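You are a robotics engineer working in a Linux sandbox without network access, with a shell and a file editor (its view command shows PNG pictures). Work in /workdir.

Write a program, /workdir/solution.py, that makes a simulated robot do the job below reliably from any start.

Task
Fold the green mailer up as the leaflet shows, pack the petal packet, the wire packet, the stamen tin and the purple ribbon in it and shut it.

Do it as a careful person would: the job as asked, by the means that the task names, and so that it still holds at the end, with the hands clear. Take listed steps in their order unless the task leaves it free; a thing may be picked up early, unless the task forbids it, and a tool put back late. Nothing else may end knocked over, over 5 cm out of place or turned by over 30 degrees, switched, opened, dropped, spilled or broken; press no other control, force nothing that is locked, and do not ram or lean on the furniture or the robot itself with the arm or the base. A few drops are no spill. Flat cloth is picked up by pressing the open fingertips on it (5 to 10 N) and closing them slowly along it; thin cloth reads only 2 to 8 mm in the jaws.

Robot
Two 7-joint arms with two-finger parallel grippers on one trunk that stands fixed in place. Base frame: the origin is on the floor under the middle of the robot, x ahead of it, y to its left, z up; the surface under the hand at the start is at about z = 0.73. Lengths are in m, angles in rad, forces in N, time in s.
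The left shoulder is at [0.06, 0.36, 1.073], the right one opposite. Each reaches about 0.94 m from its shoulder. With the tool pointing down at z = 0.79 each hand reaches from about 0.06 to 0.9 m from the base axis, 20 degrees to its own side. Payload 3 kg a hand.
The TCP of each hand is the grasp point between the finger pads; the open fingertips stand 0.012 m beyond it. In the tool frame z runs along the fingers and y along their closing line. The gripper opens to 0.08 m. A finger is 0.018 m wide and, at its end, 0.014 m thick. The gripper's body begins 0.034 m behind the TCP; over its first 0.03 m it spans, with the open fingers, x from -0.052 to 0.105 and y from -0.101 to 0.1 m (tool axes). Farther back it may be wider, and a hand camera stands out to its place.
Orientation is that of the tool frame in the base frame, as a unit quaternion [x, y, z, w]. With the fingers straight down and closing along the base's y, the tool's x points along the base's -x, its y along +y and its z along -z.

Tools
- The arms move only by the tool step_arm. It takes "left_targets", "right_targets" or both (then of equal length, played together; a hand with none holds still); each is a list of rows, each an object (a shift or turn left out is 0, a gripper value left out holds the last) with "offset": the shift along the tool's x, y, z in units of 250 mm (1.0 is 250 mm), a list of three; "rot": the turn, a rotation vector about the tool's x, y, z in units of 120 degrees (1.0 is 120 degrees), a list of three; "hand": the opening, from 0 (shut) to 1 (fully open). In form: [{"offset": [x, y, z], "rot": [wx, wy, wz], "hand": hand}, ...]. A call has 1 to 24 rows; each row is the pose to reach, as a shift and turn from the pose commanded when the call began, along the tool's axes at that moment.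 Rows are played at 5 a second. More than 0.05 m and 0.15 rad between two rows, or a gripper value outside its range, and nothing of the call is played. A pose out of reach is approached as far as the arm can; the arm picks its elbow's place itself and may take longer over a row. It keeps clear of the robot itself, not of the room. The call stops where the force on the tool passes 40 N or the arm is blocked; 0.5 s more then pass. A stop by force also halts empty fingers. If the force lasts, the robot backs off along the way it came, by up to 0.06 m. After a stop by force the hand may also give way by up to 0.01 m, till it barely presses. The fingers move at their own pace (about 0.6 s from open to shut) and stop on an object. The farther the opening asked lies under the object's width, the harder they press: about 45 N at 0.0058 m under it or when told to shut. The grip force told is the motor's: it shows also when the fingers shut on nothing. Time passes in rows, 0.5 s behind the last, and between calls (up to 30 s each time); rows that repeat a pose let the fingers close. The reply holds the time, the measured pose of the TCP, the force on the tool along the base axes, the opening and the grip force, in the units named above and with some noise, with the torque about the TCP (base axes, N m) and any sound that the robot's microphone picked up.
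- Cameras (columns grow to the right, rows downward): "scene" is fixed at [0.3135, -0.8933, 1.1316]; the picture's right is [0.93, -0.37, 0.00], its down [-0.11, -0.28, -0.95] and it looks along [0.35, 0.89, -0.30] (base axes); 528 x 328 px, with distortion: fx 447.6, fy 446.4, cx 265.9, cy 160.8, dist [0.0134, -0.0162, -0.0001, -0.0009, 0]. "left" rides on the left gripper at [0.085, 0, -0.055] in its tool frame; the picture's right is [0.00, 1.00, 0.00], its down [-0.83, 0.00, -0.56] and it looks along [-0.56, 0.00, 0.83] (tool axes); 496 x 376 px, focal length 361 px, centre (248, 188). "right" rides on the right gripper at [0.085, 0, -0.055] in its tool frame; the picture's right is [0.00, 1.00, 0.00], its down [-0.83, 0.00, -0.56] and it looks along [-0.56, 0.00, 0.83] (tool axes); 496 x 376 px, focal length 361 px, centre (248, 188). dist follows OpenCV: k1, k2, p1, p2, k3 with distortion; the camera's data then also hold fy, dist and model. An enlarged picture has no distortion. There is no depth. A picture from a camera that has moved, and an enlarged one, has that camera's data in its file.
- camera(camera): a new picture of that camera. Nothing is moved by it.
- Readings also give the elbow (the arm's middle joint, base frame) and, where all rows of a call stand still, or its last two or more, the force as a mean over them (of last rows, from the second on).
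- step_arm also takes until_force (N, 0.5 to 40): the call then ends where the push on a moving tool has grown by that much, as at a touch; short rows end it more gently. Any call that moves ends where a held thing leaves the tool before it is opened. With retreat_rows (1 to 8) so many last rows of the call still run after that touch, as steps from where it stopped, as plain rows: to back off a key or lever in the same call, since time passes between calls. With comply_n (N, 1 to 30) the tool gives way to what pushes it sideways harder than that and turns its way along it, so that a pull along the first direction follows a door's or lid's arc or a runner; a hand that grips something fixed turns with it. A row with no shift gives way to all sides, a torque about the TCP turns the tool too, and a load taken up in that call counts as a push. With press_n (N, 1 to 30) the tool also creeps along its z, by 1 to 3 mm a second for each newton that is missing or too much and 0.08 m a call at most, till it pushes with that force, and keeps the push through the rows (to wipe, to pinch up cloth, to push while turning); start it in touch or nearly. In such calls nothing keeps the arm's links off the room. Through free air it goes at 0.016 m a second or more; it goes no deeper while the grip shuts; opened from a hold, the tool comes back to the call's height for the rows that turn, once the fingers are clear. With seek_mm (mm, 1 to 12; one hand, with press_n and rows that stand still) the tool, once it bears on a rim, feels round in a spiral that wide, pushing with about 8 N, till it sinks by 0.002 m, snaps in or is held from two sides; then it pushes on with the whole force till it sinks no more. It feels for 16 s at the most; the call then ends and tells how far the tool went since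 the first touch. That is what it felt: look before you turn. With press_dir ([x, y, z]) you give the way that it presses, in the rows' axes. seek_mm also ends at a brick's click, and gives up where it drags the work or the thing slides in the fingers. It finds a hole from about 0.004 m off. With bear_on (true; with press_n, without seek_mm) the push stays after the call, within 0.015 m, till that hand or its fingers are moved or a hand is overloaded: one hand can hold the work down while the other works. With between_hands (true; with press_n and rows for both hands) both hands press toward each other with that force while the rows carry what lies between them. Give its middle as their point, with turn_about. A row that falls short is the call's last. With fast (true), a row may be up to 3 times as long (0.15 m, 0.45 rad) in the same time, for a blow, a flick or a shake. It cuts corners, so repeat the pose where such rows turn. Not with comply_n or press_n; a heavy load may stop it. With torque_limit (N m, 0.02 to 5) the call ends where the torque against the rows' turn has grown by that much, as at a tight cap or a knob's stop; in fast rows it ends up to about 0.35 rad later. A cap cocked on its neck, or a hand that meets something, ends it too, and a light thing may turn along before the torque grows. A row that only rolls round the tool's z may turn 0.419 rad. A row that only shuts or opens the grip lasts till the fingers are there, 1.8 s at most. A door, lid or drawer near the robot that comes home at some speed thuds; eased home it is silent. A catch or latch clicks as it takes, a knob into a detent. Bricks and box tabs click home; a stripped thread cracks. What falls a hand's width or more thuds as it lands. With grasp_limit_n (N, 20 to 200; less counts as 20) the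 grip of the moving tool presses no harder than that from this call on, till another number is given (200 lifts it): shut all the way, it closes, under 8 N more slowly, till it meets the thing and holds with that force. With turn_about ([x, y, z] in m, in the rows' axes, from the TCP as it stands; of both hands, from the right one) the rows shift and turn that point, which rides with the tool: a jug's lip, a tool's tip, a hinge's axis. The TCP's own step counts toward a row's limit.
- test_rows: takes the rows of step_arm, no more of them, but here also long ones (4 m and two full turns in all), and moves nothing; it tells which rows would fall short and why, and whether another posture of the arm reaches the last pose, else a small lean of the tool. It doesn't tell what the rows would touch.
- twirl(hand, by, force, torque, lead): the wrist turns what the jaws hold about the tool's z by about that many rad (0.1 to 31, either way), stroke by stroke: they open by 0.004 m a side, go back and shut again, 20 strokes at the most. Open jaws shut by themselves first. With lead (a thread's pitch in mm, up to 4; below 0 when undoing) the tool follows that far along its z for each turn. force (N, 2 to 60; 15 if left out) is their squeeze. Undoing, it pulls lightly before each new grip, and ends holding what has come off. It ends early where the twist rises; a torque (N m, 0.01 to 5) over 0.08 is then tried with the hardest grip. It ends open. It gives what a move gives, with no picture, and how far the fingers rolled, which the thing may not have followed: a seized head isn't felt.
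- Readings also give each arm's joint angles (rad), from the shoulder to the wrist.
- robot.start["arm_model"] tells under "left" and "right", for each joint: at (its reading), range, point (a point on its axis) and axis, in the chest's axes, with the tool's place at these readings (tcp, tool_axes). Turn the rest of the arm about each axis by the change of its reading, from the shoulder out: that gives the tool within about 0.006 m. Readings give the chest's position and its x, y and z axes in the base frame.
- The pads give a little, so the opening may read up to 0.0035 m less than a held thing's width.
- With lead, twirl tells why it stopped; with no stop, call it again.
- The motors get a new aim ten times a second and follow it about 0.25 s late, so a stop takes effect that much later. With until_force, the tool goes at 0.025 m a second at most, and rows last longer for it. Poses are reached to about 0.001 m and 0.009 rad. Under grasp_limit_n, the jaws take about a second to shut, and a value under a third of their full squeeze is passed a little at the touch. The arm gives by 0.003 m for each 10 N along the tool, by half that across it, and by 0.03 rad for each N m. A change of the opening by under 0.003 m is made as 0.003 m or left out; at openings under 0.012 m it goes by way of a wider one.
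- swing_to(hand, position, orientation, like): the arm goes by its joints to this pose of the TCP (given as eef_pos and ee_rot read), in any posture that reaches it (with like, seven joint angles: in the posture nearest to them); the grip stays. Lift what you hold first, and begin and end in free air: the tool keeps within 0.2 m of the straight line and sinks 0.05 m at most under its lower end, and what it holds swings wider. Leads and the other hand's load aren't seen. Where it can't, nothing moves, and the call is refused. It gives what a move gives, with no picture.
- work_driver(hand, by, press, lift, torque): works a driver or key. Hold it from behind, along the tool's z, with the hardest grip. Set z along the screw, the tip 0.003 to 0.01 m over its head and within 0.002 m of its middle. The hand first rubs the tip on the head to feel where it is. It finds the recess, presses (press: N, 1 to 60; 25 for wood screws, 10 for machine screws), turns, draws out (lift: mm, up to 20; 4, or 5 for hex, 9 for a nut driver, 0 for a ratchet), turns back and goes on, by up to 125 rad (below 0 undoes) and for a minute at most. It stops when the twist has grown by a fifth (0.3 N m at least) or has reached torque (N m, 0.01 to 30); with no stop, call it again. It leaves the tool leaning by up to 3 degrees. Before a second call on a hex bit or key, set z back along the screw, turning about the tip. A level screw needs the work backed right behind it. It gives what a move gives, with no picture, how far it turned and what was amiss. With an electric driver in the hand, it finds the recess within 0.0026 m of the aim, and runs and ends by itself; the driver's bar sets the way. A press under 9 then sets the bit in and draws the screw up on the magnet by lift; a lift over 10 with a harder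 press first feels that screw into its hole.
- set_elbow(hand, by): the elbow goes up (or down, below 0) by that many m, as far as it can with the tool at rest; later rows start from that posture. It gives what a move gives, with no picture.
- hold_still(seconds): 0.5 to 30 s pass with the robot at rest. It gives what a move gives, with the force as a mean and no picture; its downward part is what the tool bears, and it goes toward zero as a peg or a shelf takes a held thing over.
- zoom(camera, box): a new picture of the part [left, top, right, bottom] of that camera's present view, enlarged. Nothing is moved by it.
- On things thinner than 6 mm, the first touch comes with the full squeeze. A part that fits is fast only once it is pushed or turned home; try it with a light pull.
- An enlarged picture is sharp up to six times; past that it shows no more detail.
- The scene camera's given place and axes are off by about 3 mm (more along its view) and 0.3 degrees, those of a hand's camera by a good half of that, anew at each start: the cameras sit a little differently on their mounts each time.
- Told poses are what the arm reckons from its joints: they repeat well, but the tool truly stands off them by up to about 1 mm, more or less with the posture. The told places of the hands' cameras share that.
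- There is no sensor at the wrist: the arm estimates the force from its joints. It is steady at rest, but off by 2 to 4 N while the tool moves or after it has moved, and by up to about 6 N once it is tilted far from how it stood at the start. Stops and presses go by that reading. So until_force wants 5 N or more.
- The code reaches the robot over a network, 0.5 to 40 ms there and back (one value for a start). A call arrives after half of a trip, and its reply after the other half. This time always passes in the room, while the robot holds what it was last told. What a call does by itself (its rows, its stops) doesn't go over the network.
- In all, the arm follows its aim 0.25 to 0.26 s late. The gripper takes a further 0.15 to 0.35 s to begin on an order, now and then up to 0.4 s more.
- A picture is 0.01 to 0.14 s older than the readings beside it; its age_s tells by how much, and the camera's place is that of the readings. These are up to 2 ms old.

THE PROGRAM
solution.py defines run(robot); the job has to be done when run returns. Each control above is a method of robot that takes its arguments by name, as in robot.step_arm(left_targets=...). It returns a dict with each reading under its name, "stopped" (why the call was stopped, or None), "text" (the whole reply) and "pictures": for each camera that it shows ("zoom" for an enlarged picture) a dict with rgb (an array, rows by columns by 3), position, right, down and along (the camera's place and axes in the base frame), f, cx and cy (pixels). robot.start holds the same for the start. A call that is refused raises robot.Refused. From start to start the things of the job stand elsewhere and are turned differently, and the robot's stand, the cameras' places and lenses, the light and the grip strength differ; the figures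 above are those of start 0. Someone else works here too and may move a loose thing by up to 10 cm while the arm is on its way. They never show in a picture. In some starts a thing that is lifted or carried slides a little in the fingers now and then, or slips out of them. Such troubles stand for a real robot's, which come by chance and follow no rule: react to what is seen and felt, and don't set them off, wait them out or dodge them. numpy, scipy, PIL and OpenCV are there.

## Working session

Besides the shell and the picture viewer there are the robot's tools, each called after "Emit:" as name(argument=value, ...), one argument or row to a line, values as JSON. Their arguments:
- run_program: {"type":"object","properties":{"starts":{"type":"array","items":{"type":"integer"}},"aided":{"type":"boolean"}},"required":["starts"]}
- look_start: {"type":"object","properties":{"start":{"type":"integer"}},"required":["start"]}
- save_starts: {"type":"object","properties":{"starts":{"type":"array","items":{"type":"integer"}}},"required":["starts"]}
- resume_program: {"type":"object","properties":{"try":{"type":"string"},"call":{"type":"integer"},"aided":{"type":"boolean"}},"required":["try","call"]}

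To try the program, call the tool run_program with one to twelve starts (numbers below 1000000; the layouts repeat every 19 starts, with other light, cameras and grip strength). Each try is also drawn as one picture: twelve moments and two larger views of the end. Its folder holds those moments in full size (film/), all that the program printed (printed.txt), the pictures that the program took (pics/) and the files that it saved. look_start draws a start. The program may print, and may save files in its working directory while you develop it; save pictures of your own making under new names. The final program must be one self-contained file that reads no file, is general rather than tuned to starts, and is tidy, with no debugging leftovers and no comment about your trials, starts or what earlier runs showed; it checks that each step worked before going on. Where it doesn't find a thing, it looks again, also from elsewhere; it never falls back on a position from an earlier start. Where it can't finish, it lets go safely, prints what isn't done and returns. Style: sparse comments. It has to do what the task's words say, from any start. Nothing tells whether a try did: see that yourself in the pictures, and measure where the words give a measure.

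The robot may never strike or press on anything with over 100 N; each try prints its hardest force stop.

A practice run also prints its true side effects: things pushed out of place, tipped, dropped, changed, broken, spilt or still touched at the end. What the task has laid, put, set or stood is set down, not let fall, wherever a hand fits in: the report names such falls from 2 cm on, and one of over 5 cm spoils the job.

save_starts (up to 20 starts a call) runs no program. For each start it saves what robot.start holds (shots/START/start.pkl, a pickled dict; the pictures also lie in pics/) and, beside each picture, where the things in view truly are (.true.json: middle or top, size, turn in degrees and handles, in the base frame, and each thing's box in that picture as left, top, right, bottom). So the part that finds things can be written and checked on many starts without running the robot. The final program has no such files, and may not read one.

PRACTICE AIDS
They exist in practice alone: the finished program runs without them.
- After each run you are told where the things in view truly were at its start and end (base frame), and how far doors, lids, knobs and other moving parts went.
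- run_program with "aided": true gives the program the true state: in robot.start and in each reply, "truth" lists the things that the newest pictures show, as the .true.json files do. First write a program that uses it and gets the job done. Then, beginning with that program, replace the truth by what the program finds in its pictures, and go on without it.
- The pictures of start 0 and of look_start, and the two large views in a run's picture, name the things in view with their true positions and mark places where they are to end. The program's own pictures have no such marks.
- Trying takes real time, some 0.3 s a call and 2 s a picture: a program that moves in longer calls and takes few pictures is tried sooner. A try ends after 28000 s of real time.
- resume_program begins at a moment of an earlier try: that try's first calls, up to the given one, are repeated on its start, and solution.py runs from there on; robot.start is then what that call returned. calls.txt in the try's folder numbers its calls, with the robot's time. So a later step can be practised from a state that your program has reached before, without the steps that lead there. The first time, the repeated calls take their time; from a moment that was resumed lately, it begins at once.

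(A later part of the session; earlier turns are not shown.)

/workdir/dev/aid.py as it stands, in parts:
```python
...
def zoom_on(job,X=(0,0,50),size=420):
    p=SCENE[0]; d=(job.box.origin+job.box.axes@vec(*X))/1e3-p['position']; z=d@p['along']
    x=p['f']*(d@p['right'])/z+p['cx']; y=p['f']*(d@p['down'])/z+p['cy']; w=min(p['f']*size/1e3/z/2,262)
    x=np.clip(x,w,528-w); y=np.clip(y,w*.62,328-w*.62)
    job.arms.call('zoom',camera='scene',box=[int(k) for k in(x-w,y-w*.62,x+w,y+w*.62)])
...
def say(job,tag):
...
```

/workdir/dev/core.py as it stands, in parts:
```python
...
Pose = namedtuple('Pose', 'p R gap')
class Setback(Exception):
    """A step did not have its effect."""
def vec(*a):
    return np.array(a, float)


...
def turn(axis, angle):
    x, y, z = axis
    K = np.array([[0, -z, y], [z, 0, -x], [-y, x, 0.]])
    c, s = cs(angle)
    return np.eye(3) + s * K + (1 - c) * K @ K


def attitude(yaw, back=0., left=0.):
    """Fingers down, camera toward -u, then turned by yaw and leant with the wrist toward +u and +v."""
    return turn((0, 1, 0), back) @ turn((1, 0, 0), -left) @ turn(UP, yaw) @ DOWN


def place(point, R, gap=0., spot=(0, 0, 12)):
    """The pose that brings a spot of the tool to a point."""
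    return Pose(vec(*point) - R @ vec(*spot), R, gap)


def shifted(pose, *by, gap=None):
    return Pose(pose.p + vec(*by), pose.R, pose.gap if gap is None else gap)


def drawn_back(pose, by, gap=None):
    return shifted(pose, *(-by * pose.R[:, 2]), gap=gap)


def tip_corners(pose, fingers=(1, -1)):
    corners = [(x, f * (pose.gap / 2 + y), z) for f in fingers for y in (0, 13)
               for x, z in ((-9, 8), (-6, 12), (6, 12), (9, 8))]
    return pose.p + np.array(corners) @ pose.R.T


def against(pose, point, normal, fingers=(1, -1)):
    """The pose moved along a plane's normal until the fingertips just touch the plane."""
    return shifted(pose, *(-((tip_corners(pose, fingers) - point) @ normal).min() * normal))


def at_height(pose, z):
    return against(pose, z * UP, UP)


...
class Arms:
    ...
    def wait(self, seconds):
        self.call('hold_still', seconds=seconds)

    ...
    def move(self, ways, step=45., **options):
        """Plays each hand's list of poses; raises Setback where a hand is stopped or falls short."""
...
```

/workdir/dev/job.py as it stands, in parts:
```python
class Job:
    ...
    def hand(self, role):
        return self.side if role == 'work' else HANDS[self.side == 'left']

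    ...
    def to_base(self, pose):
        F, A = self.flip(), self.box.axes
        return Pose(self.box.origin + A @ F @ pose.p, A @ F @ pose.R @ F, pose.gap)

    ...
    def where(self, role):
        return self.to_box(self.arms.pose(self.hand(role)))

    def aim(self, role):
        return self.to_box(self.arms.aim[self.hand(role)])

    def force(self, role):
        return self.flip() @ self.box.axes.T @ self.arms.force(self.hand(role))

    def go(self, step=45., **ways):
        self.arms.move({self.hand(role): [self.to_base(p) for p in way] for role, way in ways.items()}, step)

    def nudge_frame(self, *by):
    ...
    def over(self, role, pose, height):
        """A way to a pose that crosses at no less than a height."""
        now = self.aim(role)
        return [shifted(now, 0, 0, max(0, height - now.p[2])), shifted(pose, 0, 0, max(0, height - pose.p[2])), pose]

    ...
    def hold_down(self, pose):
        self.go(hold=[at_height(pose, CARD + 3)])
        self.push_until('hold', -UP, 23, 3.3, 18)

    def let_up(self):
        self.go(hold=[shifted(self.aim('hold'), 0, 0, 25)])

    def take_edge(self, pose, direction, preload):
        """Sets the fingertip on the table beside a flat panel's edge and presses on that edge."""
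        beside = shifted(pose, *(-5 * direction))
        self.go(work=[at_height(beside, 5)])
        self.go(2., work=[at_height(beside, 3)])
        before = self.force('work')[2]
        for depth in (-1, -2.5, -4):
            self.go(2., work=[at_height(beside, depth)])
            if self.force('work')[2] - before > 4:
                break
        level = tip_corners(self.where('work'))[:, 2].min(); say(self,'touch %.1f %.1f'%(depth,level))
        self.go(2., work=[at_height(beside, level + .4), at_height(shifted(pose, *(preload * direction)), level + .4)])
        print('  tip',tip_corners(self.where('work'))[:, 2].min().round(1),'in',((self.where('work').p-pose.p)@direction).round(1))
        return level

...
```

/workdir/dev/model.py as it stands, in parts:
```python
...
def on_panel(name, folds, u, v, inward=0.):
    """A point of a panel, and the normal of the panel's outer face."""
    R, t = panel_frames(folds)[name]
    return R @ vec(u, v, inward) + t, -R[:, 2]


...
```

View /workdir/start0/pics/000_scene.png

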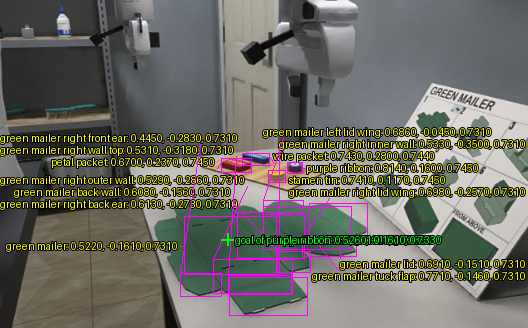

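View /workdir/dev/ortho.png

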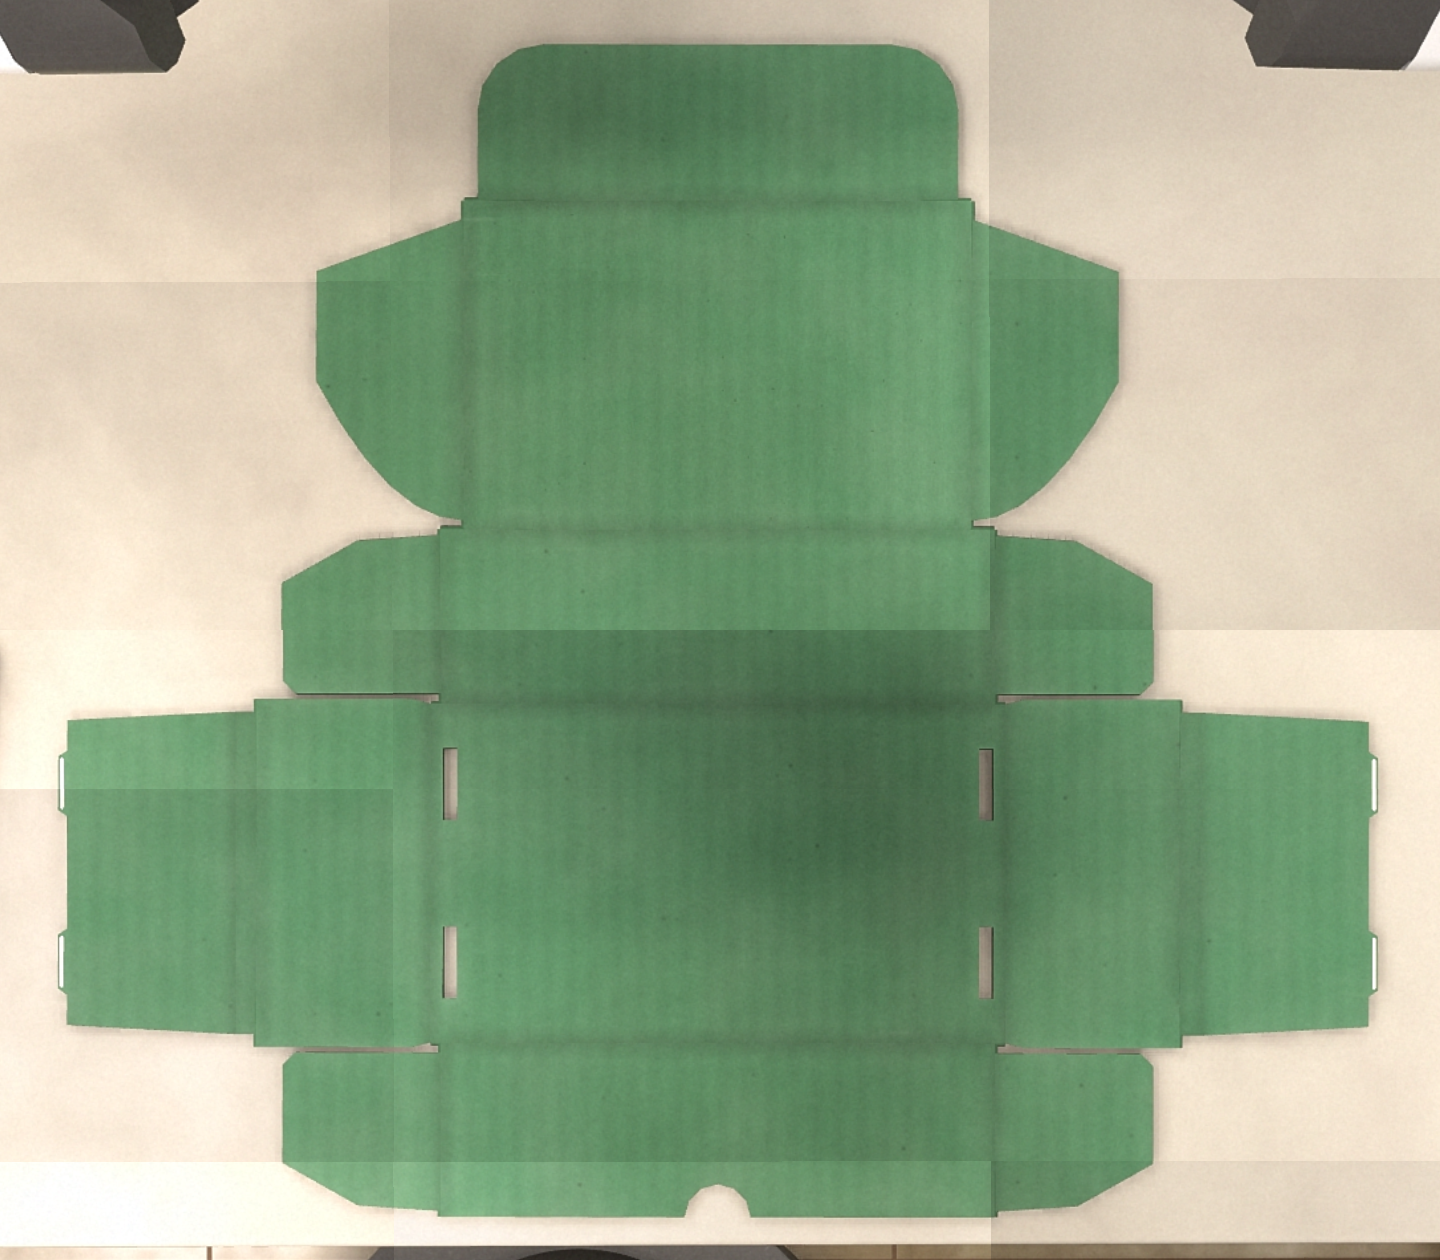

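```bash
cd /workdir; cat dev/geo.py dev/kin.py; cat dev/poses.json; cat runs/030_start0/printed.txt; cat dev/e10.py
```

```text
import numpy as np, cv2
from scipy.spatial.transform import Rotation as Rot
D=np.pi/180
def mirror(P): return [(u,-v) for u,v in P]
def flip(P): return [(-u,v) for u,v in P]
EAR=[(59.5,92.5),(112,92.5),(111,119),(96.5,145),(64,145),(59.5,140)]
WING=[(117.5,84.5),(217.5,84.5),(200.5,133.5),(164,133.5),(143,121),(127,108),(119,95)]
PAN={'base':(None,None,None,[(-56.5,-95.5),(56.5,-95.5),(56.5,95.5),(-56.5,95.5)]),
 'front':('base',(-56.5,0),(-1,0),[(-114.5,-93),(-56.5,-93),(-56.5,93),(-114.5,93)]),
 'back':('base',(56.5,0),(1,0),[(114.5,-93),(56.5,-93),(56.5,93),(114.5,93)]),
 'lid':('back',(114.5,0),(1,0),[(114.5,-85),(224,-85),(224,85),(114.5,85)]),
 'tuck':('lid',(224,0),(1,0),[(224,-80),(254,-80),(270,-74),(276,-58),(276,58),(270,74),(254,80),(224,80)])}
for s,n in((1,'l'),(-1,'r')):
    m=(lambda P:P) if s>0 else mirror
    PAN[n+'fe']=('front',(0,92.5*s),(0,s),m(flip(EAR))); PAN[n+'be']=('back',(0,92.5*s),(0,s),m(EAR))
    PAN[n+'wing']=('lid',(0,84.5*s),(0,s),m(WING))
    PAN[n+'out']=('base',(0,96*s),(0,s),m([(-58,96),(58,96),(58,154),(-58,154)]))
    PAN[n+'top']=(n+'out',(0,154*s),(0,s),m([(-54,154),(54,154),(54,160.5),(-54,160.5)]))
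    PAN[n+'in']=(n+'top',(0,160.5*s),(0,s),m([(-54,160.5),(54,160.5),(50.5,217),(40,220),(-40,220),(-50.5,217)]))
def frames(ang):
    T={}
    for n,(par,h,d,P) in PAN.items():
        if par is None: T[n]=(np.eye(3),np.array([0,0,1.5])); continue
        R0,t0=T[par]; ax=np.cross([*d,0],[0,0,1.]); R=Rot.from_rotvec(ax*ang.get(n,0)*D).as_matrix(); h=np.array([*h,0.])
        T[n]=(R0@R,t0+R0@(h-R@h))
    return T
def polyd(Q,P):
    P=np.array(P,float); d=np.full(len(Q),1e9); ins=np.zeros(len(Q),bool)
    for a,b in zip(P,np.roll(P,-1,0)):
        e=b-a; t=np.clip((Q-a)@e/(e@e),0,1); d=np.minimum(d,np.hypot(*(Q-a-t[:,None]*e).T))
        if e[1]: ins^=((a[1]>Q[:,1])!=(b[1]>Q[:,1]))&(Q[:,0]<a[0]+(Q[:,1]-a[1])*e[0]/e[1])
    return np.where(ins,-d,d)
def loft(secs,st=3):
    out=[]
    for (z0,*a),(z1,*b) in zip(secs,secs[1:]):
        for t in np.linspace(0,1,int(abs(z1-z0)/st)+2):
            x0,x1,y0,y1=np.array(a)*(1-t)+np.array(b)*t; z=z0+(z1-z0)*t
            xs=np.linspace(x0,x1,int((x1-x0)/st)+2); ys=np.linspace(y0,y1,int((y1-y0)/st)+2)
            X,Y=np.meshgrid(xs,ys); m=np.ones(X.shape,bool)
            if 0<t<1: m[1:-1,1:-1]=False
            out.append(np.c_[X[m],Y[m],np.full(m.sum(),z)])
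    return np.vstack(out)
def cyl(a,b,r,st=6):
    a,b=np.array(a,float),np.array(b,float); d=b-a; L=np.linalg.norm(d); d/=L
    x=np.cross(d,[.3,.5,.8]); x/=np.linalg.norm(x); y=np.cross(d,x); t=np.linspace(0,2*np.pi,int(6.28*r/st)+4)
    return np.vstack([a+d*s+r*(np.cos(t)[:,None]*x+np.sin(t)[:,None]*y) for s in np.linspace(0,L,int(L/st)+2)])
FIXED={'body':loft([(-34,-19,19,-98,98),(-42,-22,22,-101,101),(-105,-29,29,-96,96)],4),'box':loft([(-45,-52,-29,-22,22),(-81,-52,-29,-22,22)]),
 'cam':np.vstack([loft([(-50,92,100,-13,13),(-65,75,110,-13,13),(-82,86,94,-13,13)]),cyl((28,0,-93),(80,0,-73),6,3)]),'wrist':cyl((0,0,-105),(0,0,-270),50)}
_h={}
def hand(w):
    w=round(w)
    if w not in _h:
        t=loft([(12,-6,6,0,13),(8,-9,9,0,13),(-5,-9,9,0,13)],2); f=loft([(-5.5,-9,9,6,15),(-22,-10.5,10.5,11,24.5),(-34,-10.5,10.5,11,24.5)],2)
        o=np.array([0,w/2,0]); m=np.array([1,-1,1])
        _h[w]=dict(FIXED,**{'tip+':t+o,'tip-':(t+o)*m,'fl+':f+o,'fl-':(f+o)*m})
    return _h[w]
def cloud(pose):
    p,R,w=pose; return {k:v@R.T+p for k,v in hand(w).items()}
def clear(pose,ang,other=None,lim=6):
    T=frames(ang); out={}; C=cloud(pose)
    for k,X in C.items():
        out[k,'table']=X[:,2].min()
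        for n,(R,t) in T.items():
            Q=(X-t)@R; m=np.abs(Q[:,2])<lim+1.5
            if not m.any(): continue
            a=polyd(Q[m,:2],PAN[n][3]); b=np.abs(Q[m,2])-1.5
            out[k,n]=np.where((a>0)&(b>0),np.hypot(a,b),np.maximum(a,b)).min()
    if other is not None:
        from scipy.spatial import cKDTree
        O=cloud(other); tr=cKDTree(np.vstack(list(O.values())))
        for k,X in C.items(): out[k,'other']=tr.query(X[::2],distance_upper_bound=40)[0].min()-12
    return {k:round(float(v),1) for k,v in out.items() if v<lim}
def sweep(tag,steps,lim=6):
    """steps: (label,pose,ang,other)"""
    W={}
    for lab,pose,ang,other in steps:
        for k,v in clear(pose,ang,other,lim).items():
            w=W.setdefault(k,[v,lab,lab,lab]); w[3]=lab
            if v<w[0]: w[0],w[1]=v,lab
    print(tag+':','; '.join('%s/%s %.1f@%s[%s..%s]'%(*k,*w) for k,w in W.items()))
def draw(poses,ang,fn='/tmp/d.png',views=((0,0),(90,0),(0,90),(-40,25)),S=1.1):
    ims=[]
    for az,el in views:
        V=Rot.from_euler('zy',[-az,-el],degrees=True).as_matrix(); im=np.full((480,520,3),255,'u1')
        pr=lambda X:np.c_[260-(X@V.T)[:,1]*S,(360 if el<80 else 260)-(X@V.T)[:,2]*S].astype('i4')
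        for n,(R,t) in frames(ang).items():
            cv2.polylines(im,[pr(np.c_[np.array(PAN[n][3],float),np.zeros(len(PAN[n][3]))]@R.T+t)],True,(0,140,0),2)
        for pose,c in zip(poses,((200,80,0),(0,60,200))):
            for k,X in cloud(pose).items(): cv2.polylines(im,[cv2.convexHull(pr(X))],True,c,1)
        ims.append(im)
    cv2.imwrite(fn,np.vstack([np.hstack(ims[:2]),np.hstack(ims[2:])]) if len(ims)==4 else np.hstack(ims))
def Rx(a): return Rot.from_euler('x',a*D).as_matrix()
def Ry(a): return Rot.from_euler('y',a*D).as_matrix()
def Rz(a): return Rot.from_euler('z',a*D).as_matrix()
DOWN=np.diag([-1.,1,-1]); A=lambda *a: np.array(a,float)
def cs(a): return np.cos(a*D),np.sin(a*D)
def ori(yaw,lu=0,lv=0): return Ry(lu)@Rx(-lv)@Rz(yaw)@DOWN
def at(p,R,e=(0,0,12),w=0): return (A(*p)-R@A(*e),R,w)
import pickle,json,numpy as np
from geo import *
AM=pickle.load(open('/workdir/shots/0/start.pkl','rb'))['arm_model']; CH=np.array([0,0,1.073])
POSES=json.load(open('/workdir/dev/poses.json'))
def rod(a,t):
    K=np.array([[0,-a[2],a[1]],[a[2],0,-a[0]],[-a[1],a[0],0]]); return np.eye(3)+np.sin(t)*K+(1-np.cos(t))*K@K
def fk(h,q):
    m=AM[h]; R=np.eye(3); t=CH.copy(); P=[];Ax=[]
    for a,p,q0,qi in zip(np.array(m['axis']),np.array(m['point']),m['at'],q):
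        a=a/np.linalg.norm(a); P.append(R@p+t); Ax.append(R@a); Ri=rod(a,qi-q0); t=t+R@(p-Ri@p); R=R@Ri
    return R@m['tcp']+t,R@np.array(m['tool_axes']).T,np.array(P),np.array(Ax)
def twist(R,h):
    z=-R[:,2]; ax=np.cross([0,0,1.],z); n=np.linalg.norm(ax); tv=ax/n*np.arctan2(n,z[2]) if n>1e-9 else ax*0
    Y=Rot.from_rotvec(-tv).as_matrix()@R@DOWN; y=np.degrees(np.arctan2(Y[1,0],Y[0,0])); c=-90 if h=='left' else 65
    return tv,(y-c+180)%360-180+c
def ik(h,p,R,q=None):
    lo,hi=np.array(AM[h]['range']).T
    if q is None:
        s=-1 if h=='left' else 1; az=np.arctan2(p[1]+.36*s,p[0]-.06); q=np.array([s*az,.5,0,2.,0,.7,-s*(twist(R,h)[1]*D-az)]); q=np.clip(q,lo,hi)
    for i in range(60):
        t,Rt,P,Ax=fk(h,q); e=np.r_[p-t,.3*Rot.from_matrix(R@Rt.T).as_rotvec()]
        J=np.vstack([np.cross(Ax,t-P).T,.3*Ax.T]); Ji=J.T@np.linalg.inv(J@J.T+2e-4*np.eye(6))
        g=np.array([0,0,-.1*q[2],0,-.02*q[4],0,0])+np.maximum(lo+.3-q,0)*.3+np.minimum(hi-.3-q,0)*.3
        dq=Ji@e+(np.eye(7)-Ji@J)@g*(i<50); q=np.clip(q+dq*min(1,.3/np.abs(dq).max()),lo,hi)
    return q,np.linalg.norm(e)*1e3,min((q-lo).min(),(hi-q).min())
def caps(h,q):
    t,R,P,Ax=fk(h,q); seg=lambda a,b,r:[(a+(b-a)*s,r) for s in np.linspace(0,1,6)]
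    f=P[4]-Ax[4]*.384*np.sign(Ax[4]@(P[4]-P[3]))
    return seg(P[1],P[3],.065)+seg(f,P[4],.06)+seg(P[4],P[6]+0,.055)+seg(t-R[:,2]*.15,t-R[:,2]*.25,.048)
def world(pose,lay):
    x,y,h=lay; M=Rz(h); return np.array([x,y,.73])+M@pose[0]*1e-3,M@pose[1]
def reach(tag,pairs,lays=None):
    """pairs: list of (left pose|None, right pose|None)"""
    out=[]
    for i,lay in (enumerate(POSES) if lays is None else lays.items()):
        err={'left':0,'right':0}; mg={'left':9,'right':9}; gap=999; low=999
        for pr in pairs:
            C=[]
            for h,ps in zip(('left','right'),pr):
                if ps is None: continue
                q,e,m=ik(h,*world(ps,lay)); err[h]=max(err[h],e); mg[h]=min(mg[h],m); C.append(caps(h,q))
                low=min(low,min(c[2]-r-.73 for c,r in C[-1])*1e3)
            if len(C)==2: gap=min(gap,min(np.linalg.norm(a-b)-r-s for a,r in C[0] for b,s in C[1])*1e3)
        f=''.join(' %s%s'%(h[0].upper(),'!%d'%err[h] if err[h]>2 else '~%.2f'%mg[h]) for h in err if err[h]>2 or mg[h]<.15)
        if gap<30: f+=' gap%d'%gap
        if low<35: f+=' low%d'%low
        if f: out.append('%s:%s'%(i,f))
    print(tag,'reach:',' |'.join(out) or 'ok')
[[0.52205, -0.16111, 3.31057], [0.5453, -0.1674, 18.43637], [0.44687, -0.16706, -29.82723], [0.58984, -0.28985, -14.68921], [0.55498, -0.10078, -8.38347], [0.38789, -0.14871, -17.3505], [0.36425, -0.17899, 9.43248], [0.49309, -0.23102, -19.58199], [0.51711, -0.17325, -14.38963], [0.54369, -0.23787, 7.41539], [0.48194, -0.21605, 33.66344], [0.58082, -0.25876, -34.95244], [0.41115, -0.26107, -18.51221], [0.41973, -0.12033, -0.37282], [0.39489, -0.20098, 15.40132], [0.49577, -0.22467, 15.95309], [0.53644, -0.18719, 4.00344], [0.51143, -0.17294, -17.71128], [0.42797, -0.24292, 25.15468]][1] look t=0 L[0,0,0]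 R[0,0,0] off(0.0,0.0,0.0) tilt0 
[6] pressed t=6 L[0,0,0] R[-2,-4,10] off(-0.0,0.0,-0.0) tilt0 
[7] dragged t=8 L[0,0,0] R[0,3,7] off(2.6,-22.4,0.9) tilt0 
[9] look t=9 L[-1,0,1] R[0,0,1] off(0.0,0.0,0.0) tilt0 
[13] pressed t=12 L[0,0,1] R[-1,-2,8] off(0.2,-0.1,-0.0) tilt0 
[14] a hand was stopped: stopped in row 2 (right hand): the force on the tool passed its limit at 40 N (the reading t=13 L[0,0,1] R[1,-1,1] off(0.4,0.6,-0.2) tilt0 
[16] look t=14 L[0,-1,1] R[1,0,1] off(0.0,0.0,0.0) tilt0 
[20] pressed t=17 L[0,0,2] R[-4,-2,14] off(0.0,0.0,0.0) tilt0 
[21] a hand was stopped: stopped in row 3 (right hand): the force on the tool passed its limit at 40 N (the reading t=18 L[0,0,1] R[0,2,1] off(-0.3,-0.3,1.8) tilt0 
[23] look t=19 L[1,-1,2] R[1,1,1] off(0.0,0.0,0.0) tilt0 
[27] pressed t=22 L[0,-1,2] R[-4,-1,13] off(0.0,0.0,0.0) tilt0 
[28] a hand was stopped: stopped in row 2 (right hand): the force on the tool passed its limit at 40 N (the reading t=23 L[0,-1,2] R[0,1,-1] off(0.7,0.3,-0.5) tilt0 
[30] look t=24 L[1,-1,1] R[0,-1,-1] off(0.0,0.0,0.0) tilt0 
[32] look t=25 L[1,0,1] R[0,0,0] off(0.0,0.0,0.0) tilt0 
[38] held t=36 L[-5,8,23] R[-1,-1,1] off(0.9,-1.4,0.0) tilt0 
[41] touch -1.0 0.3 t=38 L[-4,5,22] R[-1,-1,6] off(1.1,-1.9,0.1) tilt0 
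[42] SETBACK a hand was stopped: stopped in row 9 (left hand): the force on the tool passed its limit at 40 N (the readings t=41 L[-1,0,2] R[1,0,2] off(6.3,-1.7,0.7) tilt0 
time_s: 40.6
left_eef_pos: [0.5401, -0.1634, 0.7455]
left_ee_rot: [-0.048, 0.999, 0.0, 0.003]
left_contact_force: [-1.0, 0.0, 2.0]
left_wrist_torque: [-0.06, -0.19, -0.16]
left_gripper_width: 0.0799
left_finger_force: 0.1
left_joint angles: [0.625, 0.983, 0.248, 1.454, -0.316, 0.74, 1.098]
left_elbow: [0.2971, 0.164, 1.1819]
right_eef_pos: [0.3676, -0.2331, 0.744]
right_ee_rot: [0.737, -0.676, -0.
def run(robot):
    b=Bot(robot); b.pic('scene')
    F=Fr((.522,-.161,.73),3.3)
    now=lambda n: b.T[n]['now']
    RH=F.R(180,10); RP=F.R(-90,1.5,0)
    b.swing('left',*F.at((-175,25,100),RP))
    b.swing('right',*F.at((15,-58,100),RH))
    z=3-low(RH,80)
    b.go(right=[F.at((15,-58,z+5),RH,g=1)]); b.go(right=[F.at((15,-58,z-8),RH,g=1)],step=.002); b.say('hold'); b.q()
    L=58; e=(0,53,12); v=25
    def P(u,z): return F.at((u,v,z),RP,e,1)
    def E(a,r,o=1):
        c,s=cs(a); return P(-56.5-r*c-o*s,1.5+r*s-o*c)
    def Q(a,d=8):
        c,s=cs(a)
        if a<90: return P(-56.5-L*c-1.5*s+2*c,1.5+L*s-1.5*c-d)
        return E(a,L-d,1.5)
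    b.go(left=[P(-124,30)]); b.go(left=[P(-122,4)]); b.go(left=[P(-120,.6)],step=.002)
    b.go(left=[P(-114.5+7,.6)],step=.002); b.say('pre')
    b.pic('scene')
    b.go(left=[E(a,L-7) for a in(2,5,9,14,20,27,34,42,50,58)]); b.ang()
    b.go(left=[E(58,L+8),E(35,L+10),E(8,L+8)]); b.ang()
    v=78; RP=F.R(-90,1.5,10); b.go(left=[E(8,L+8)])
    for seq in((18,26,34,42,50),(58,66,74,82,90),(100,110,120),(130,140,150)):
        b.go(left=[Q(a) for a in seq]); b.say('%d'%seq[-1]); b.ang()
    if now('front wall')<100: return
    b.look(F.W(0,0,30),.4)
    b.take(robot.hold_still(seconds=10)); b.say('dwell'); b.q()
    b.go(left=[Q(a) for a in(140,125,110,95,85,75)]); b.ang()
    b.go(left=[P(-90,100)]); b.ang(); b.look(F.W(0,0,30),.4)
    R=F.R(0)
    b.go(left=[F.at((-30,150,100),R,g=0)]); b.go(left=[F.at((-30,135,35),R,g=0)]); b.pic('scene')
    for u in(-50,-60,-70,-80):
        b.go(left=[F.at((u,125,35),R,g=0)],step=.005); b.say('back %d'%u,'left'); b.ang()
    b.look(F.W(0,0,30),.4)
    b.go(left=[F.at((-30,135,35),R,g=0)],step=.01); b.ang()
    b.go(left=[F.at((-30,135,100),R,g=0)]); 
    b.go(left=[F.at((-30,110,100),R,g=0)]); b.go(left=[F.at((-30,88,45),R,g=0)])
    for a,dw in((80,0),(70,0),(70,8),(55,0),(55,8),(35,0),(35,8)):
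        c,s=cs(a); p=(-56.5-45*c+9+1.5,88,1.5+45*s)
        b.go(left=[F.at(p,R,g=0)],step=.01); x=now('front wall'); f=b.last['left_contact_force']
        if dw: b.take(robot.hold_still(seconds=dw))
        b.go(left=[F.at((-36,88,45),R,g=0)],step=.01); print(a,dw,'at',x,f,'rest',now('front wall'))
```

```bash
cd /workdir; python3 - <<'E'
s=open('dev/job.py').read()
s=s[:s.index('    def take_edge')]
s=s.replace('''    def go(self, step=45., **ways):
        self.arms.move({self.hand(role): [self.to_base(p) for p in way] for role, way in ways.items()}, step)
''','''    def go(self, step=45., work=None, hold=None, **options):
        self.arms.move({self.hand(role): [self.to_base(p) for p in way]
                        for role, way in (('work', work), ('hold', hold)) if way}, step, **options)
''')
open('dev/job.py','w').write(s)
E
cat > /tmp/x.py <<'E'
def tips(j,role='work'):
    p=j.where(role); return 'A%.1f B%.1f u%.1f w%.1f f%.0f'%(tip_corners(p,(-1,))[:,2].min(),tip_corners(p,(1,))[:,2].min(),(p.p+p.R@vec(0,p.gap/2,12))[0],p.gap,j.arms.reply[j.hand(role)+'_finger_force'])
def pinch(j):
    j.side='left'; w=70; v=-40
    def edge(u,z,back): return at_height(place((u,v,0),attitude(90,back),w,(0,w/2,12)),z)
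    j.go(work=j.over('work',edge(-119,25,-3),120))
    j.go(work=[edge(-119,4,-3)]); say(j,tips(j)); before=j.force('work')[2]
    for depth in(-1,-2.5,-4):
        j.go(2.,work=[edge(-119,depth,-3)]); say(j,tips(j))
        if j.force('work')[2]-before>4: break
    level=tip_corners(j.where('work'))[:,2].min()
    j.go(2.,work=[edge(-119,level+.4,-3),edge(-112.5,level+.4,-3)]); say(j,'pushed '+tips(j))
    heel=(0,-w/2-13,12); u=-112.5+w+13
    def rolled(back,gap): return place((u,v,level+3-8),attitude(90,back),gap,heel)
    j.go(2.,work=[rolled(-.6,w)]); say(j,'pressed '+tips(j))
    j.go(work=[rolled(-.6,w-5)]*6,grasp_limit_n=20); say(j,'pinched '+tips(j))
    for seq in((2,4,7),(11,16,21),(26,31)):
        j.go(work=[rolled(a,w-7) for a in seq]); say(j,'rolled '+tips(j))
    j.arms.wait(3); say(j,'dwell'); zoom_on(j)
    p=rolled(31,w-7)
    j.go(work=[shifted(p,0,0,9),shifted(p,-8,0,11,gap=80),shifted(p,-8,0,11,gap=80),shifted(p,-20,0,50,gap=80)]); say(j,'rest')
def front(j):
    j.side='left'
    R, spot = attitude(90, 1.5, -10), (0, -53, 12)
    def on_edge(angle, radius, below=0.):
        point, _ = on_panel('front', {'front': angle}, -56.5 - radius, -74, -1.5)
        return at_height(place(point, R, 80, spot), point[2] - below)
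    def on_face(angle):
        point, normal = on_panel('front', {'front': angle}, -106.5, -74, -1.5)
        return against(place(point, R, 80, spot), point, normal)
    a0=j.box.folds['front']
    holder = place((15, 58, 60), attitude(-180, 10), 80)
    j.go(work=j.over('work', shifted(on_edge(a0, 68), 0, 0, 10), 80))
    j.go(hold=j.over('hold', holder, 120))
    j.hold_down(holder); say(j,'held')
    j.go(work=[shifted(on_edge(a0,56.5,8),-10,0,0)])
    j.go(work=[on_edge(a, 56.5, 8) for a in np.arange(a0, 90, 8)]); say(j,'up')
    j.go(work=[on_face(a) for a in range(90, 151, 10)])
    j.arms.wait(8); say(j,'dwell')
    j.go(work=[on_face(a) for a in (135, 120, 105, 90, 75)] + [shifted(on_face(75), -5, 0, 50)]); say(j,'done')
    j.let_up(); j.go(hold=[shifted(j.aim('hold'),0,100,100)])
def tilt(j):
    j.side='left'
    a=j.box.folds['front']
    point,_=on_panel('front',{'front':a},-56.5-38,-35)
    g=place(point,attitude(90,a-90),40,(0,0,0))
    j.go(work=j.over('work',drawn_back(g,45),100)+[g])
    j.go(work=[g._replace(gap=0)],grasp_limit_n=60); j.arms.wait(1); say(j,'gripped '+tips(j))
    g=g._replace(gap=0); c=vec(-56.5,0,0)
    for b in(5,10,20,30,10,0):
        Y=turn((0,1,0),-b); j.go(work=[Pose(c+Y@(g.p-c)+vec(0,0,1),Y@g.R,0)]); j.arms.wait(1); say(j,'pitch %d'%b)
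        if b==20: zoom_on(j)
    j.go(work=[shifted(g,0,0,40)]); j.arms.wait(2); say(j,'lifted'); zoom_on(j)
    j.go(work=[g]); j.go(work=[g._replace(gap=40)]); j.go(work=[drawn_back(g,60,40)])
E
dev/b "pinch,front,tilt" /tmp/x.py
```

```text
(no output)
```

Emit:
run_program(
  starts=[0],
  aided=true,
)

```text
start 0: the program ran to its end; ended at 32 s after 23 calls; force stops 1, the hardest at 40 N; side effects: parcel is still touched; parcel right side is still touched; picture: runs/031_start0/film.png
truly, at the start (base frame, m): green mailer middle [0.522, -0.161, 0.731], turned -87.0 degrees; petal packet middle [0.67, 0.237, 0.745], turned 120.0 degrees; green mailer inside top [0.526, -0.161, 0.733], turned -87.0 degrees; wire packet middle [0.743, 0.28, 0.744], turned 120.0 degrees; stamen tin middle [0.741, 0.117, 0.745], turned 30.0 degrees; purple ribbon middle [0.814, 0.16, 0.745], turned -150.0 degrees; green mailer right back ear middle [0.613, -0.273, 0.731], turned to 0.0 degrees (shut 90.0, open 0.0); green mailer right lid wing middle [0.698, -0.257, 0.731], turned to 0.0 degrees (shut 90.0, open 0.0); green mailer back wall middle [0.608, -0.156, 0.731], turned to -0.0 degrees (shut 90.0, open 0.0); green mailer right outer wall middle [0.529, -0.286, 0.731], turned to -0.0 degrees (shut 90.0, open 0.0); green mailer lid middle [0.691, -0.151, 0.731], turned to -0.0 degrees (shut 90.0, open 0.0); green mailer right wall top middle [0.531, -0.318, 0.731], turned to 0.0 degrees (shut 90.0, open 0.0); green mailer right inner wall middle [0.533, -0.35, 0.731], turned to 0.0 degrees (shut 90.0, open 0.0); green mailer tuck flap middle [0.771, -0.146, 0.731], turned to -0.0 degrees (shut 90.0, open 0.0); green mailer right front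 ear middle [0.445, -0.283, 0.731], turned to -0.0 degrees (shut 90.0, open 0.0); green mailer left lid wing middle [0.686, -0.045, 0.731], turned to 0.0 degrees (shut 90.0, open 0.0)
truly, at the end (base frame, m): green mailer middle [0.527, -0.162, 0.731], turned -86.0 degrees; petal packet middle [0.67, 0.237, 0.745], turned 120.0 degrees; green mailer inside top [0.531, -0.162, 0.733], turned -86.0 degrees; wire packet middle [0.743, 0.28, 0.744], turned 120.0 degrees; stamen tin middle [0.741, 0.117, 0.745], turned 30.0 degrees; purple ribbon middle [0.814, 0.16, 0.745], turned -150.0 degrees; green mailer right outer wall middle [0.535, -0.287, 0.731], turned to -0.0 degrees (shut 90.0, open 0.0); green mailer right back ear middle [0.619, -0.273, 0.732], turned to 0.2 degrees (shut 90.0, open 0.0); green mailer back wall middle [0.613, -0.156, 0.732], turned to 0.0 degrees (shut 90.0, open 0.0); green mailer right wall top middle [0.537, -0.319, 0.731], turned to 0.0 degrees (shut 90.0, open 0.0); green mailer left front ear middle [0.436, -0.05, 0.732], turned to 0.0 degrees (shut 90.0, open 0.0); green mailer right front ear middle [0.451, -0.284, 0.732], turned to 0.0 degrees (shut 90.0, open 0.0); green mailer front wall middle [0.442, -0.167, 0.732], turned to 1.0 degrees (shut 90.0, open 0.0); green mailer right inner wall middle [0.539, -0.351, 0.731], turned to -0.0 degrees (shut 90.0, open 0.0); green mailer right lid wing middle [0.704, -0.256, 0.732], turned to 0.0 degrees (shut 90.0, open 0.0); green mailer lid middle [0.696, -0.151, 0.732], turned to -0.0 degrees (shut 90.0, open 0.0)
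truly, parts that move: green mailer right back ear turns from 90 (shut) to 0 (open) degrees: 0 at the start, 0 to 0.2 on the way, 0.2 at the end; green mailer right lid wing turns from 90 (shut) to 0 (open) degrees: 0 at the start, 0 to 0 on the way, 0 at the end; green mailer back wall turns from 90 (shut) to 0 (open) degrees: -0 at the start, -0 to -0 on the way, 0 at the end; green mailer right outer wall turns from 90 (shut) to 0 (open) degrees: -0 at the start, -0 to 0.1 on the way, -0 at the end; green mailer lid turns from 90 (shut) to 0 (open) degrees: -0 at the start, -0 to -0 on the way, -0 at the end; green mailer right wall top turns from 90 (shut) to 0 (open) degrees: 0 at the start, 0 to 0 on the way, 0 at the end; green mailer right inner wall turns from 90 (shut) to 0 (open) degrees: 0 at the start, 0 to 0 on the way, -0 at the end; green mailer tuck flap turns from 90 (shut) to 0 (open) degrees: -0 at the start, -0 to -0 on the way, -0 at the end
[1] look t=0 L[0,0,0] R[0,0,0] off(0.0,0.0,0.0) tilt0 
[3] A9.1 B4.5 u-118.9 w70.1 f0 t=4 L[1,0,2] R[1,-1,2] off(-0.2,-0.0,-0.1) tilt0 
[4] A4.3 B-0.1 u-118.6 w70.1 f0 t=5 L[0,2,5] R[1,-1,2] off(-0.2,-0.0,-0.1) tilt0 
[5] A4.0 B-0.1 u-118.6 w70.1 f0 t=6 L[0,3,8] R[1,-1,2] off(-0.2,-0.0,-0.1) tilt0 
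[6] pushed A4.9 B0.4 u-112.2 w70.1 f0 t=8 L[0,-1,2] R[1,-1,2] off(1.1,-0.2,-0.1) tilt0 
[7] pressed A2.8 B0.1 u-111.1 w69.8 f0 t=9 L[-4,3,17] R[0,-1,2] off(2.3,-1.4,0.1) tilt0 
[8] pinched A2.8 B0.5 u-110.5 w68.4 f15 t=12 L[-4,3,18] R[0,-1,2] off(2.7,-1.5,0.3) tilt0 
[9] rolled A2.2 B10.0 u-109.6 w66.7 f12 t=13 L[-4,0,13] R[0,-1,2] off(3.2,-1.5,0.4) tilt0 front=9
[10] rolled A2.4 B28.6 u-102.8 w63.4 f0 t=14 L[-1,-3,12] R[0,-1,2] off(3.6,-1.6,0.3) tilt0 
[11] rolled A2.2 B40.5 u-96.8 w63.1 f0 t=15 L[-2,-1,14] R[0,-2,2] off(3.7,-1.6,0.3) tilt0 
[12] dwell t=18 L[-2,-2,13] R[0,-2,2] off(3.7,-1.6,0.3) tilt0 
[14] rest t=20 L[1,-2,0] R[0,0,0] off(4.0,-1.2,0.3) tilt0 
[15] look t=20 L[1,-2,0] R[0,0,0] off(0.0,0.0,0.0) tilt0 
[21] held t=31 L[0,-1,0] R[-8,-2,22] off(0.7,0.3,0.0) tilt0 
[22] SETBACK a hand was stopped: stopped in row 1 (left hand): the force on the tool passed its limit at 40 N (the readings t=32 L[-1,1,3] R[0,0,2] off(1.0,0.4,0.1) tilt0 
time_s: 32.0
left_eef_pos: [0.3468, -0.0973, 0.7448]
left_ee_rot: [0.681, 0.727, -0.067, 0.056]
left_contact_force: [-0.6, 1.2, 3.4]
left_wrist_torque: [0.06, -0.17, -0.04]
left_gripper_width: 0.0799
left_finger_force: 0.0
left_joint angles: [0.604, 0.641, 0.307, 2.267, -0.424, 0.145, -0.246]
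left_elbow: [0.2528, 0.1962, 1.279]
right_eef_pos: [0.5479, -0.2188, 0.7466]
right_ee_rot: [0.996, 0.03, -
```

```bash
cd /workdir; python3 - <<'E'
s=open('/tmp/x.py').read()
s=s.replace("level+3-8","level+3-14").replace("j.go(2.,work=[rolled(-.6,w)])","j.go(2.,work=[rolled(.6,w)])").replace("rolled(-.6,w-5)","rolled(.6,w-5)").replace("(2,4,7),(11,16,21),(26,31)","(3,5,7),(10,13),(16,21),(26,31)")
s=s.replace("    a0=j.box.folds['front']\n","    a0=j.box.folds['front']\n    if a0<10: raise Setback('flat')\n")
open('/tmp/x.py','w').write(s)
E
dev/b "pinch,front,tilt" /tmp/x.py
```

```text
(no output)
```

Emit:
run_program(
  starts=[0],
  aided=true,
)

```text
start 0: the program ran to its end; ended at 81 s after 53 calls; force stops 0; side effects: none; picture: runs/032_start0/film.png
truly, at the start (base frame, m): green mailer middle [0.522, -0.161, 0.731], turned -87.0 degrees; petal packet middle [0.67, 0.237, 0.745], turned 120.0 degrees; green mailer inside top [0.526, -0.161, 0.733], turned -87.0 degrees; wire packet middle [0.743, 0.28, 0.744], turned 120.0 degrees; stamen tin middle [0.741, 0.117, 0.745], turned 30.0 degrees; purple ribbon middle [0.814, 0.16, 0.745], turned -150.0 degrees; green mailer right back ear middle [0.613, -0.273, 0.731], turned to 0.0 degrees (shut 90.0, open 0.0); green mailer right lid wing middle [0.698, -0.257, 0.731], turned to 0.0 degrees (shut 90.0, open 0.0); green mailer back wall middle [0.608, -0.156, 0.731], turned to -0.0 degrees (shut 90.0, open 0.0); green mailer right outer wall middle [0.529, -0.286, 0.731], turned to -0.0 degrees (shut 90.0, open 0.0); green mailer lid middle [0.691, -0.151, 0.731], turned to -0.0 degrees (shut 90.0, open 0.0); green mailer right wall top middle [0.531, -0.318, 0.731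], turned to 0.0 degrees (shut 90.0, open 0.0); green mailer right inner wall middle [0.533, -0.35, 0.731], turned to 0.0 degrees (shut 90.0, open 0.0); green mailer tuck flap middle [0.771, -0.146, 0.731], turned to -0.0 degrees (shut 90.0, open 0.0); green mailer right front ear middle [0.445, -0.283, 0.731], turned to -0.0 degrees (shut 90.0, open 0.0); green mailer left lid wing middle [0.686, -0.045, 0.731], turned to 0.0 degrees (shut 90.0, open 0.0)
truly, at the end (base frame, m): green mailer middle [0.524, -0.161, 0.731], turned -87.0 degrees; petal packet middle [0.67, 0.237, 0.745], turned 120.0 degrees; green mailer inside top [0.528, -0.161, 0.733], turned -87.0 degrees; wire packet middle [0.743, 0.28, 0.744], turned 120.0 degrees; stamen tin middle [0.741, 0.117, 0.745], turned 30.0 degrees; purple ribbon middle [0.814, 0.16, 0.745], turned -150.0 degrees; green mailer front wall middle [0.465, -0.164, 0.76], turned to 83.2 degrees (shut 90.0, open 0.0); green mailer left front ear middle [0.458, -0.047, 0.759], turned to -0.6 degrees (shut 90.0, open 0.0); green mailer right wall top middle [0.533, -0.318, 0.732], turned to 0.0 degrees (shut 90.0, open 0.0); green mailer right front ear middle [0.471, -0.281, 0.759], turned to -0.6 degrees (shut 90.0, open 0.0); green mailer right inner wall middle [0.535, -0.35, 0.732], turned to -0.0 degrees (shut 90.0, open 0.0); green mailer right outer wall middle [0.531, -0.286, 0.732], turned to 0.2 degrees (shut 90.0, open 0.0); green mailer left outer wall middle [0.518, -0.036, 0.732], turned to 0.4 degrees (shut 90.0, open 0.0); green mailer right back ear middle [0.615, -0.274, 0.732], turned to 0.3 degrees (shut 90.0, open 0.0); green mailer left wall top middle [0.516, -0.004, 0.732], turned to -0.0 degrees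 (shut 90.0, open 0.0); green mailer back wall middle [0.61, -0.156, 0.731], turned to 0.0 degrees (shut 90.0, open 0.0)
truly, parts that move: green mailer right back ear turns from 90 (shut) to 0 (open) degrees: 0 at the start, 0 to 0.3 on the way, 0.3 at the end; green mailer right lid wing turns from 90 (shut) to 0 (open) degrees: 0 at the start, 0 to 0 on the way, 0 at the end; green mailer back wall turns from 90 (shut) to 0 (open) degrees: -0 at the start, -0 to 0.5 on the way, 0 at the end; green mailer right outer wall turns from 90 (shut) to 0 (open) degrees: -0 at the start, -0 to 0.3 on the way, 0.2 at the end; green mailer lid turns from 90 (shut) to 0 (open) degrees: -0 at the start, -0 to -0 on the way, -0 at the end; green mailer right wall top turns from 90 (shut) to 0 (open) degrees: 0 at the start, 0 to 0 on the way, 0 at the end; green mailer right inner wall turns from 90 (shut) to 0 (open) degrees: 0 at the start, 0 to 0 on the way, -0 at the end; green mailer tuck flap turns from 90 (shut) to 0 (open) degrees: -0 at the start, -0 to -0 on the way, -0 at the end
[1] look t=0 L[0,0,0] R[0,0,0] off(0.0,0.0,0.0) tilt0 
[3] A9.1 B4.5 u-118.9 w70.1 f0 t=4 L[1,0,2] R[1,-1,2] off(-0.2,-0.0,-0.1) tilt0 
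[4] A4.3 B-0.1 u-118.6 w70.1 f0 t=5 L[0,2,5] R[1,-1,2] off(-0.2,-0.0,-0.1) tilt0 
[5] A4.0 B-0.1 u-118.6 w70.1 f0 t=6 L[0,3,8] R[1,-1,2] off(-0.2,-0.0,-0.1) tilt0 
[6] pushed A4.9 B0.4 u-112.2 w70.1 f0 t=8 L[1,-1,2] R[1,-1,2] off(1.2,-0.2,-0.1) tilt0 
[7] pressed A2.8 B0.7 u-110.8 w69.8 f0 t=10 L[-6,7,29] R[1,-1,1] off(2.4,-1.4,0.1) tilt0 
[8] pinched A2.7 B0.7 u-110.2 w69.4 f18 t=16 L[-5,6,29] R[0,-1,1] off(2.8,-1.5,0.1) tilt0 
[9] rolled A2.2 B9.3 u-109.5 w68.9 f18 t=18 L[-6,5,24] R[0,-1,1] off(3.0,-1.6,0.2) tilt0 front=8
[10] rolled A1.5 B16.8 u-107.5 w68.2 f16 t=20 L[-5,4,24] R[0,-1,1] off(3.3,-1.7,0.2) tilt0 front=16
[11] rolled A1.5 B27.5 u-103.5 w66.7 f11 t=21 L[-3,2,23] R[0,-1,1] off(3.4,-1.8,0.3) tilt0 front=27
[12] rolled A1.6 B38.8 u-94.8 w62.9 f0 t=22 L[-1,-1,22] R[0,-1,2] off(3.1,-1.7,0.2) tilt0 front=11
[13] dwell t=25 L[-1,0,21] R[0,-1,2] off(3.1,-1.7,0.2) tilt0 front=11
[15] rest t=27 L[2,-1,1] R[1,0,2] off(-0.0,-0.4,0.3) tilt0 front=11
[16] look t=27 L[2,-1,1] R[1,0,2] off(0.0,0.0,0.0) tilt0 front=11
[22] held t=38 L[1,-1,1] R[-9,-2,21] off(0.5,0.0,0.1) tilt0 front=11
[24] up t=41 L[-6,2,5] R[-2,0,18] off(3.9,0.4,-0.7) tilt0 front=76
[26] dwell t=52 L[-4,0,9] R[-1,0,18] off(4.0,0.4,-0.7) tilt0 front=141 lfe=-13 rfe=-13
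[27] done t=54 L[0,-1,0] R[-1,0,17] off(3.8,0.4,-0.6) tilt0 front=83
[30] look t=56 L[0,-1,0] R[1,-2,2] off(0.0,0.0,0.0) tilt0 front=83
[33] gripped A27.5 B25.5 u-60.8 w2.6 f45 t=60 L[1,0,2] R[0,-1,1] off(-0.9,-0.1,-0.0) tilt0 front=83
[35] pitch 5 t=62 L[0,0,2] R[0,-1,1] off(-0.9,-0.1,0.0) tilt0 front=78
[37] pitch 10 t=65 L[0,0,3] R[0,-1,2] off(-0.9,-0.0,0.1) tilt0 front=73
[39] pitch 20 t=67 L[1,0,4] R[0,-1,2] off(-0.9,-0.5,0.3) tilt0 front=63
[42] pitch 30 t=70 L[1,2,4] R[0,-1,1] off(-1.2,0.5,0.4) tilt0 front=53
[44] pitch 10 t=73 L[0,0,3] R[0,0,1] off(-0.8,0.3,0.2) tilt0 front=73
[46] pitch 0 t=75 L[1,0,1] R[0,0,1] off(-0.7,-0.1,-0.0) tilt1 front=83
[48] lifted t=78 L[1,-1,1] R[0,0,1] off(-0.9,-0.0,-0.2) tilt7 front=76
[53] look t=81 L[0,0,1] R[0,0,1] off(0.0,0.0,0.0) tilt0 front=83
```

```bash
cd /workdir; ls runs/032_start0/pics; cat dev/sheet; dev/sheet 032_start0 zoom 3 500
```

```text
000_left.json
000_left.png
000_right.json
000_right.png
000_scene.json
000_scene.png
001_scene.json
001_scene.png
017_zoom.json
017_zoom.png
019_zoom.json
019_zoom.png
037_zoom.json
037_zoom.png
049_zoom.json
049_zoom.png
060_zoom.json
060_zoom.png
065_zoom.json
065_zoom.png
#!/usr/bin/env python3
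# sheet [run] [glob] [cols] [width] [first] [last]
import sys,glob,cv2,numpy as np,os
a=sys.argv[1:]+['']*6
run=sorted(glob.glob('/workdir/runs/%s*'%a[0].strip('.')))[-1]
fs=sorted(glob.glob(run+'/pics/*%s.png'%(a[1] or 'zoom')))
fs=[f for f in fs if int(a[4] or 0)<=int(os.path.basename(f).split('_')[0])<=int(a[5] or 9999)]
n=int(a[2] or 3); w=int(a[3] or 480); ims=[]
for f in fs:
    i=cv2.imread(f); h=int(w*i.shape[0]/i.shape[1]); i=cv2.resize(i,(w,h),interpolation=cv2.INTER_AREA)
    cv2.putText(i,os.path.basename(f)[:-4],(4,14),0,.5,(0,255,255),1); ims.append(i)
H=max(i.shape[0] for i in ims); ims=[np.pad(i,((0,H-i.shape[0]),(0,0),(0,0))) for i in ims]
while len(ims)%n: ims.append(0*ims[0])
cv2.imwrite('/tmp/s.png',np.vstack([np.hstack(ims[i:i+n]) for i in range(0,len(ims),n)])); print(run,len(fs))
/workdir/runs/032_start0 6
```

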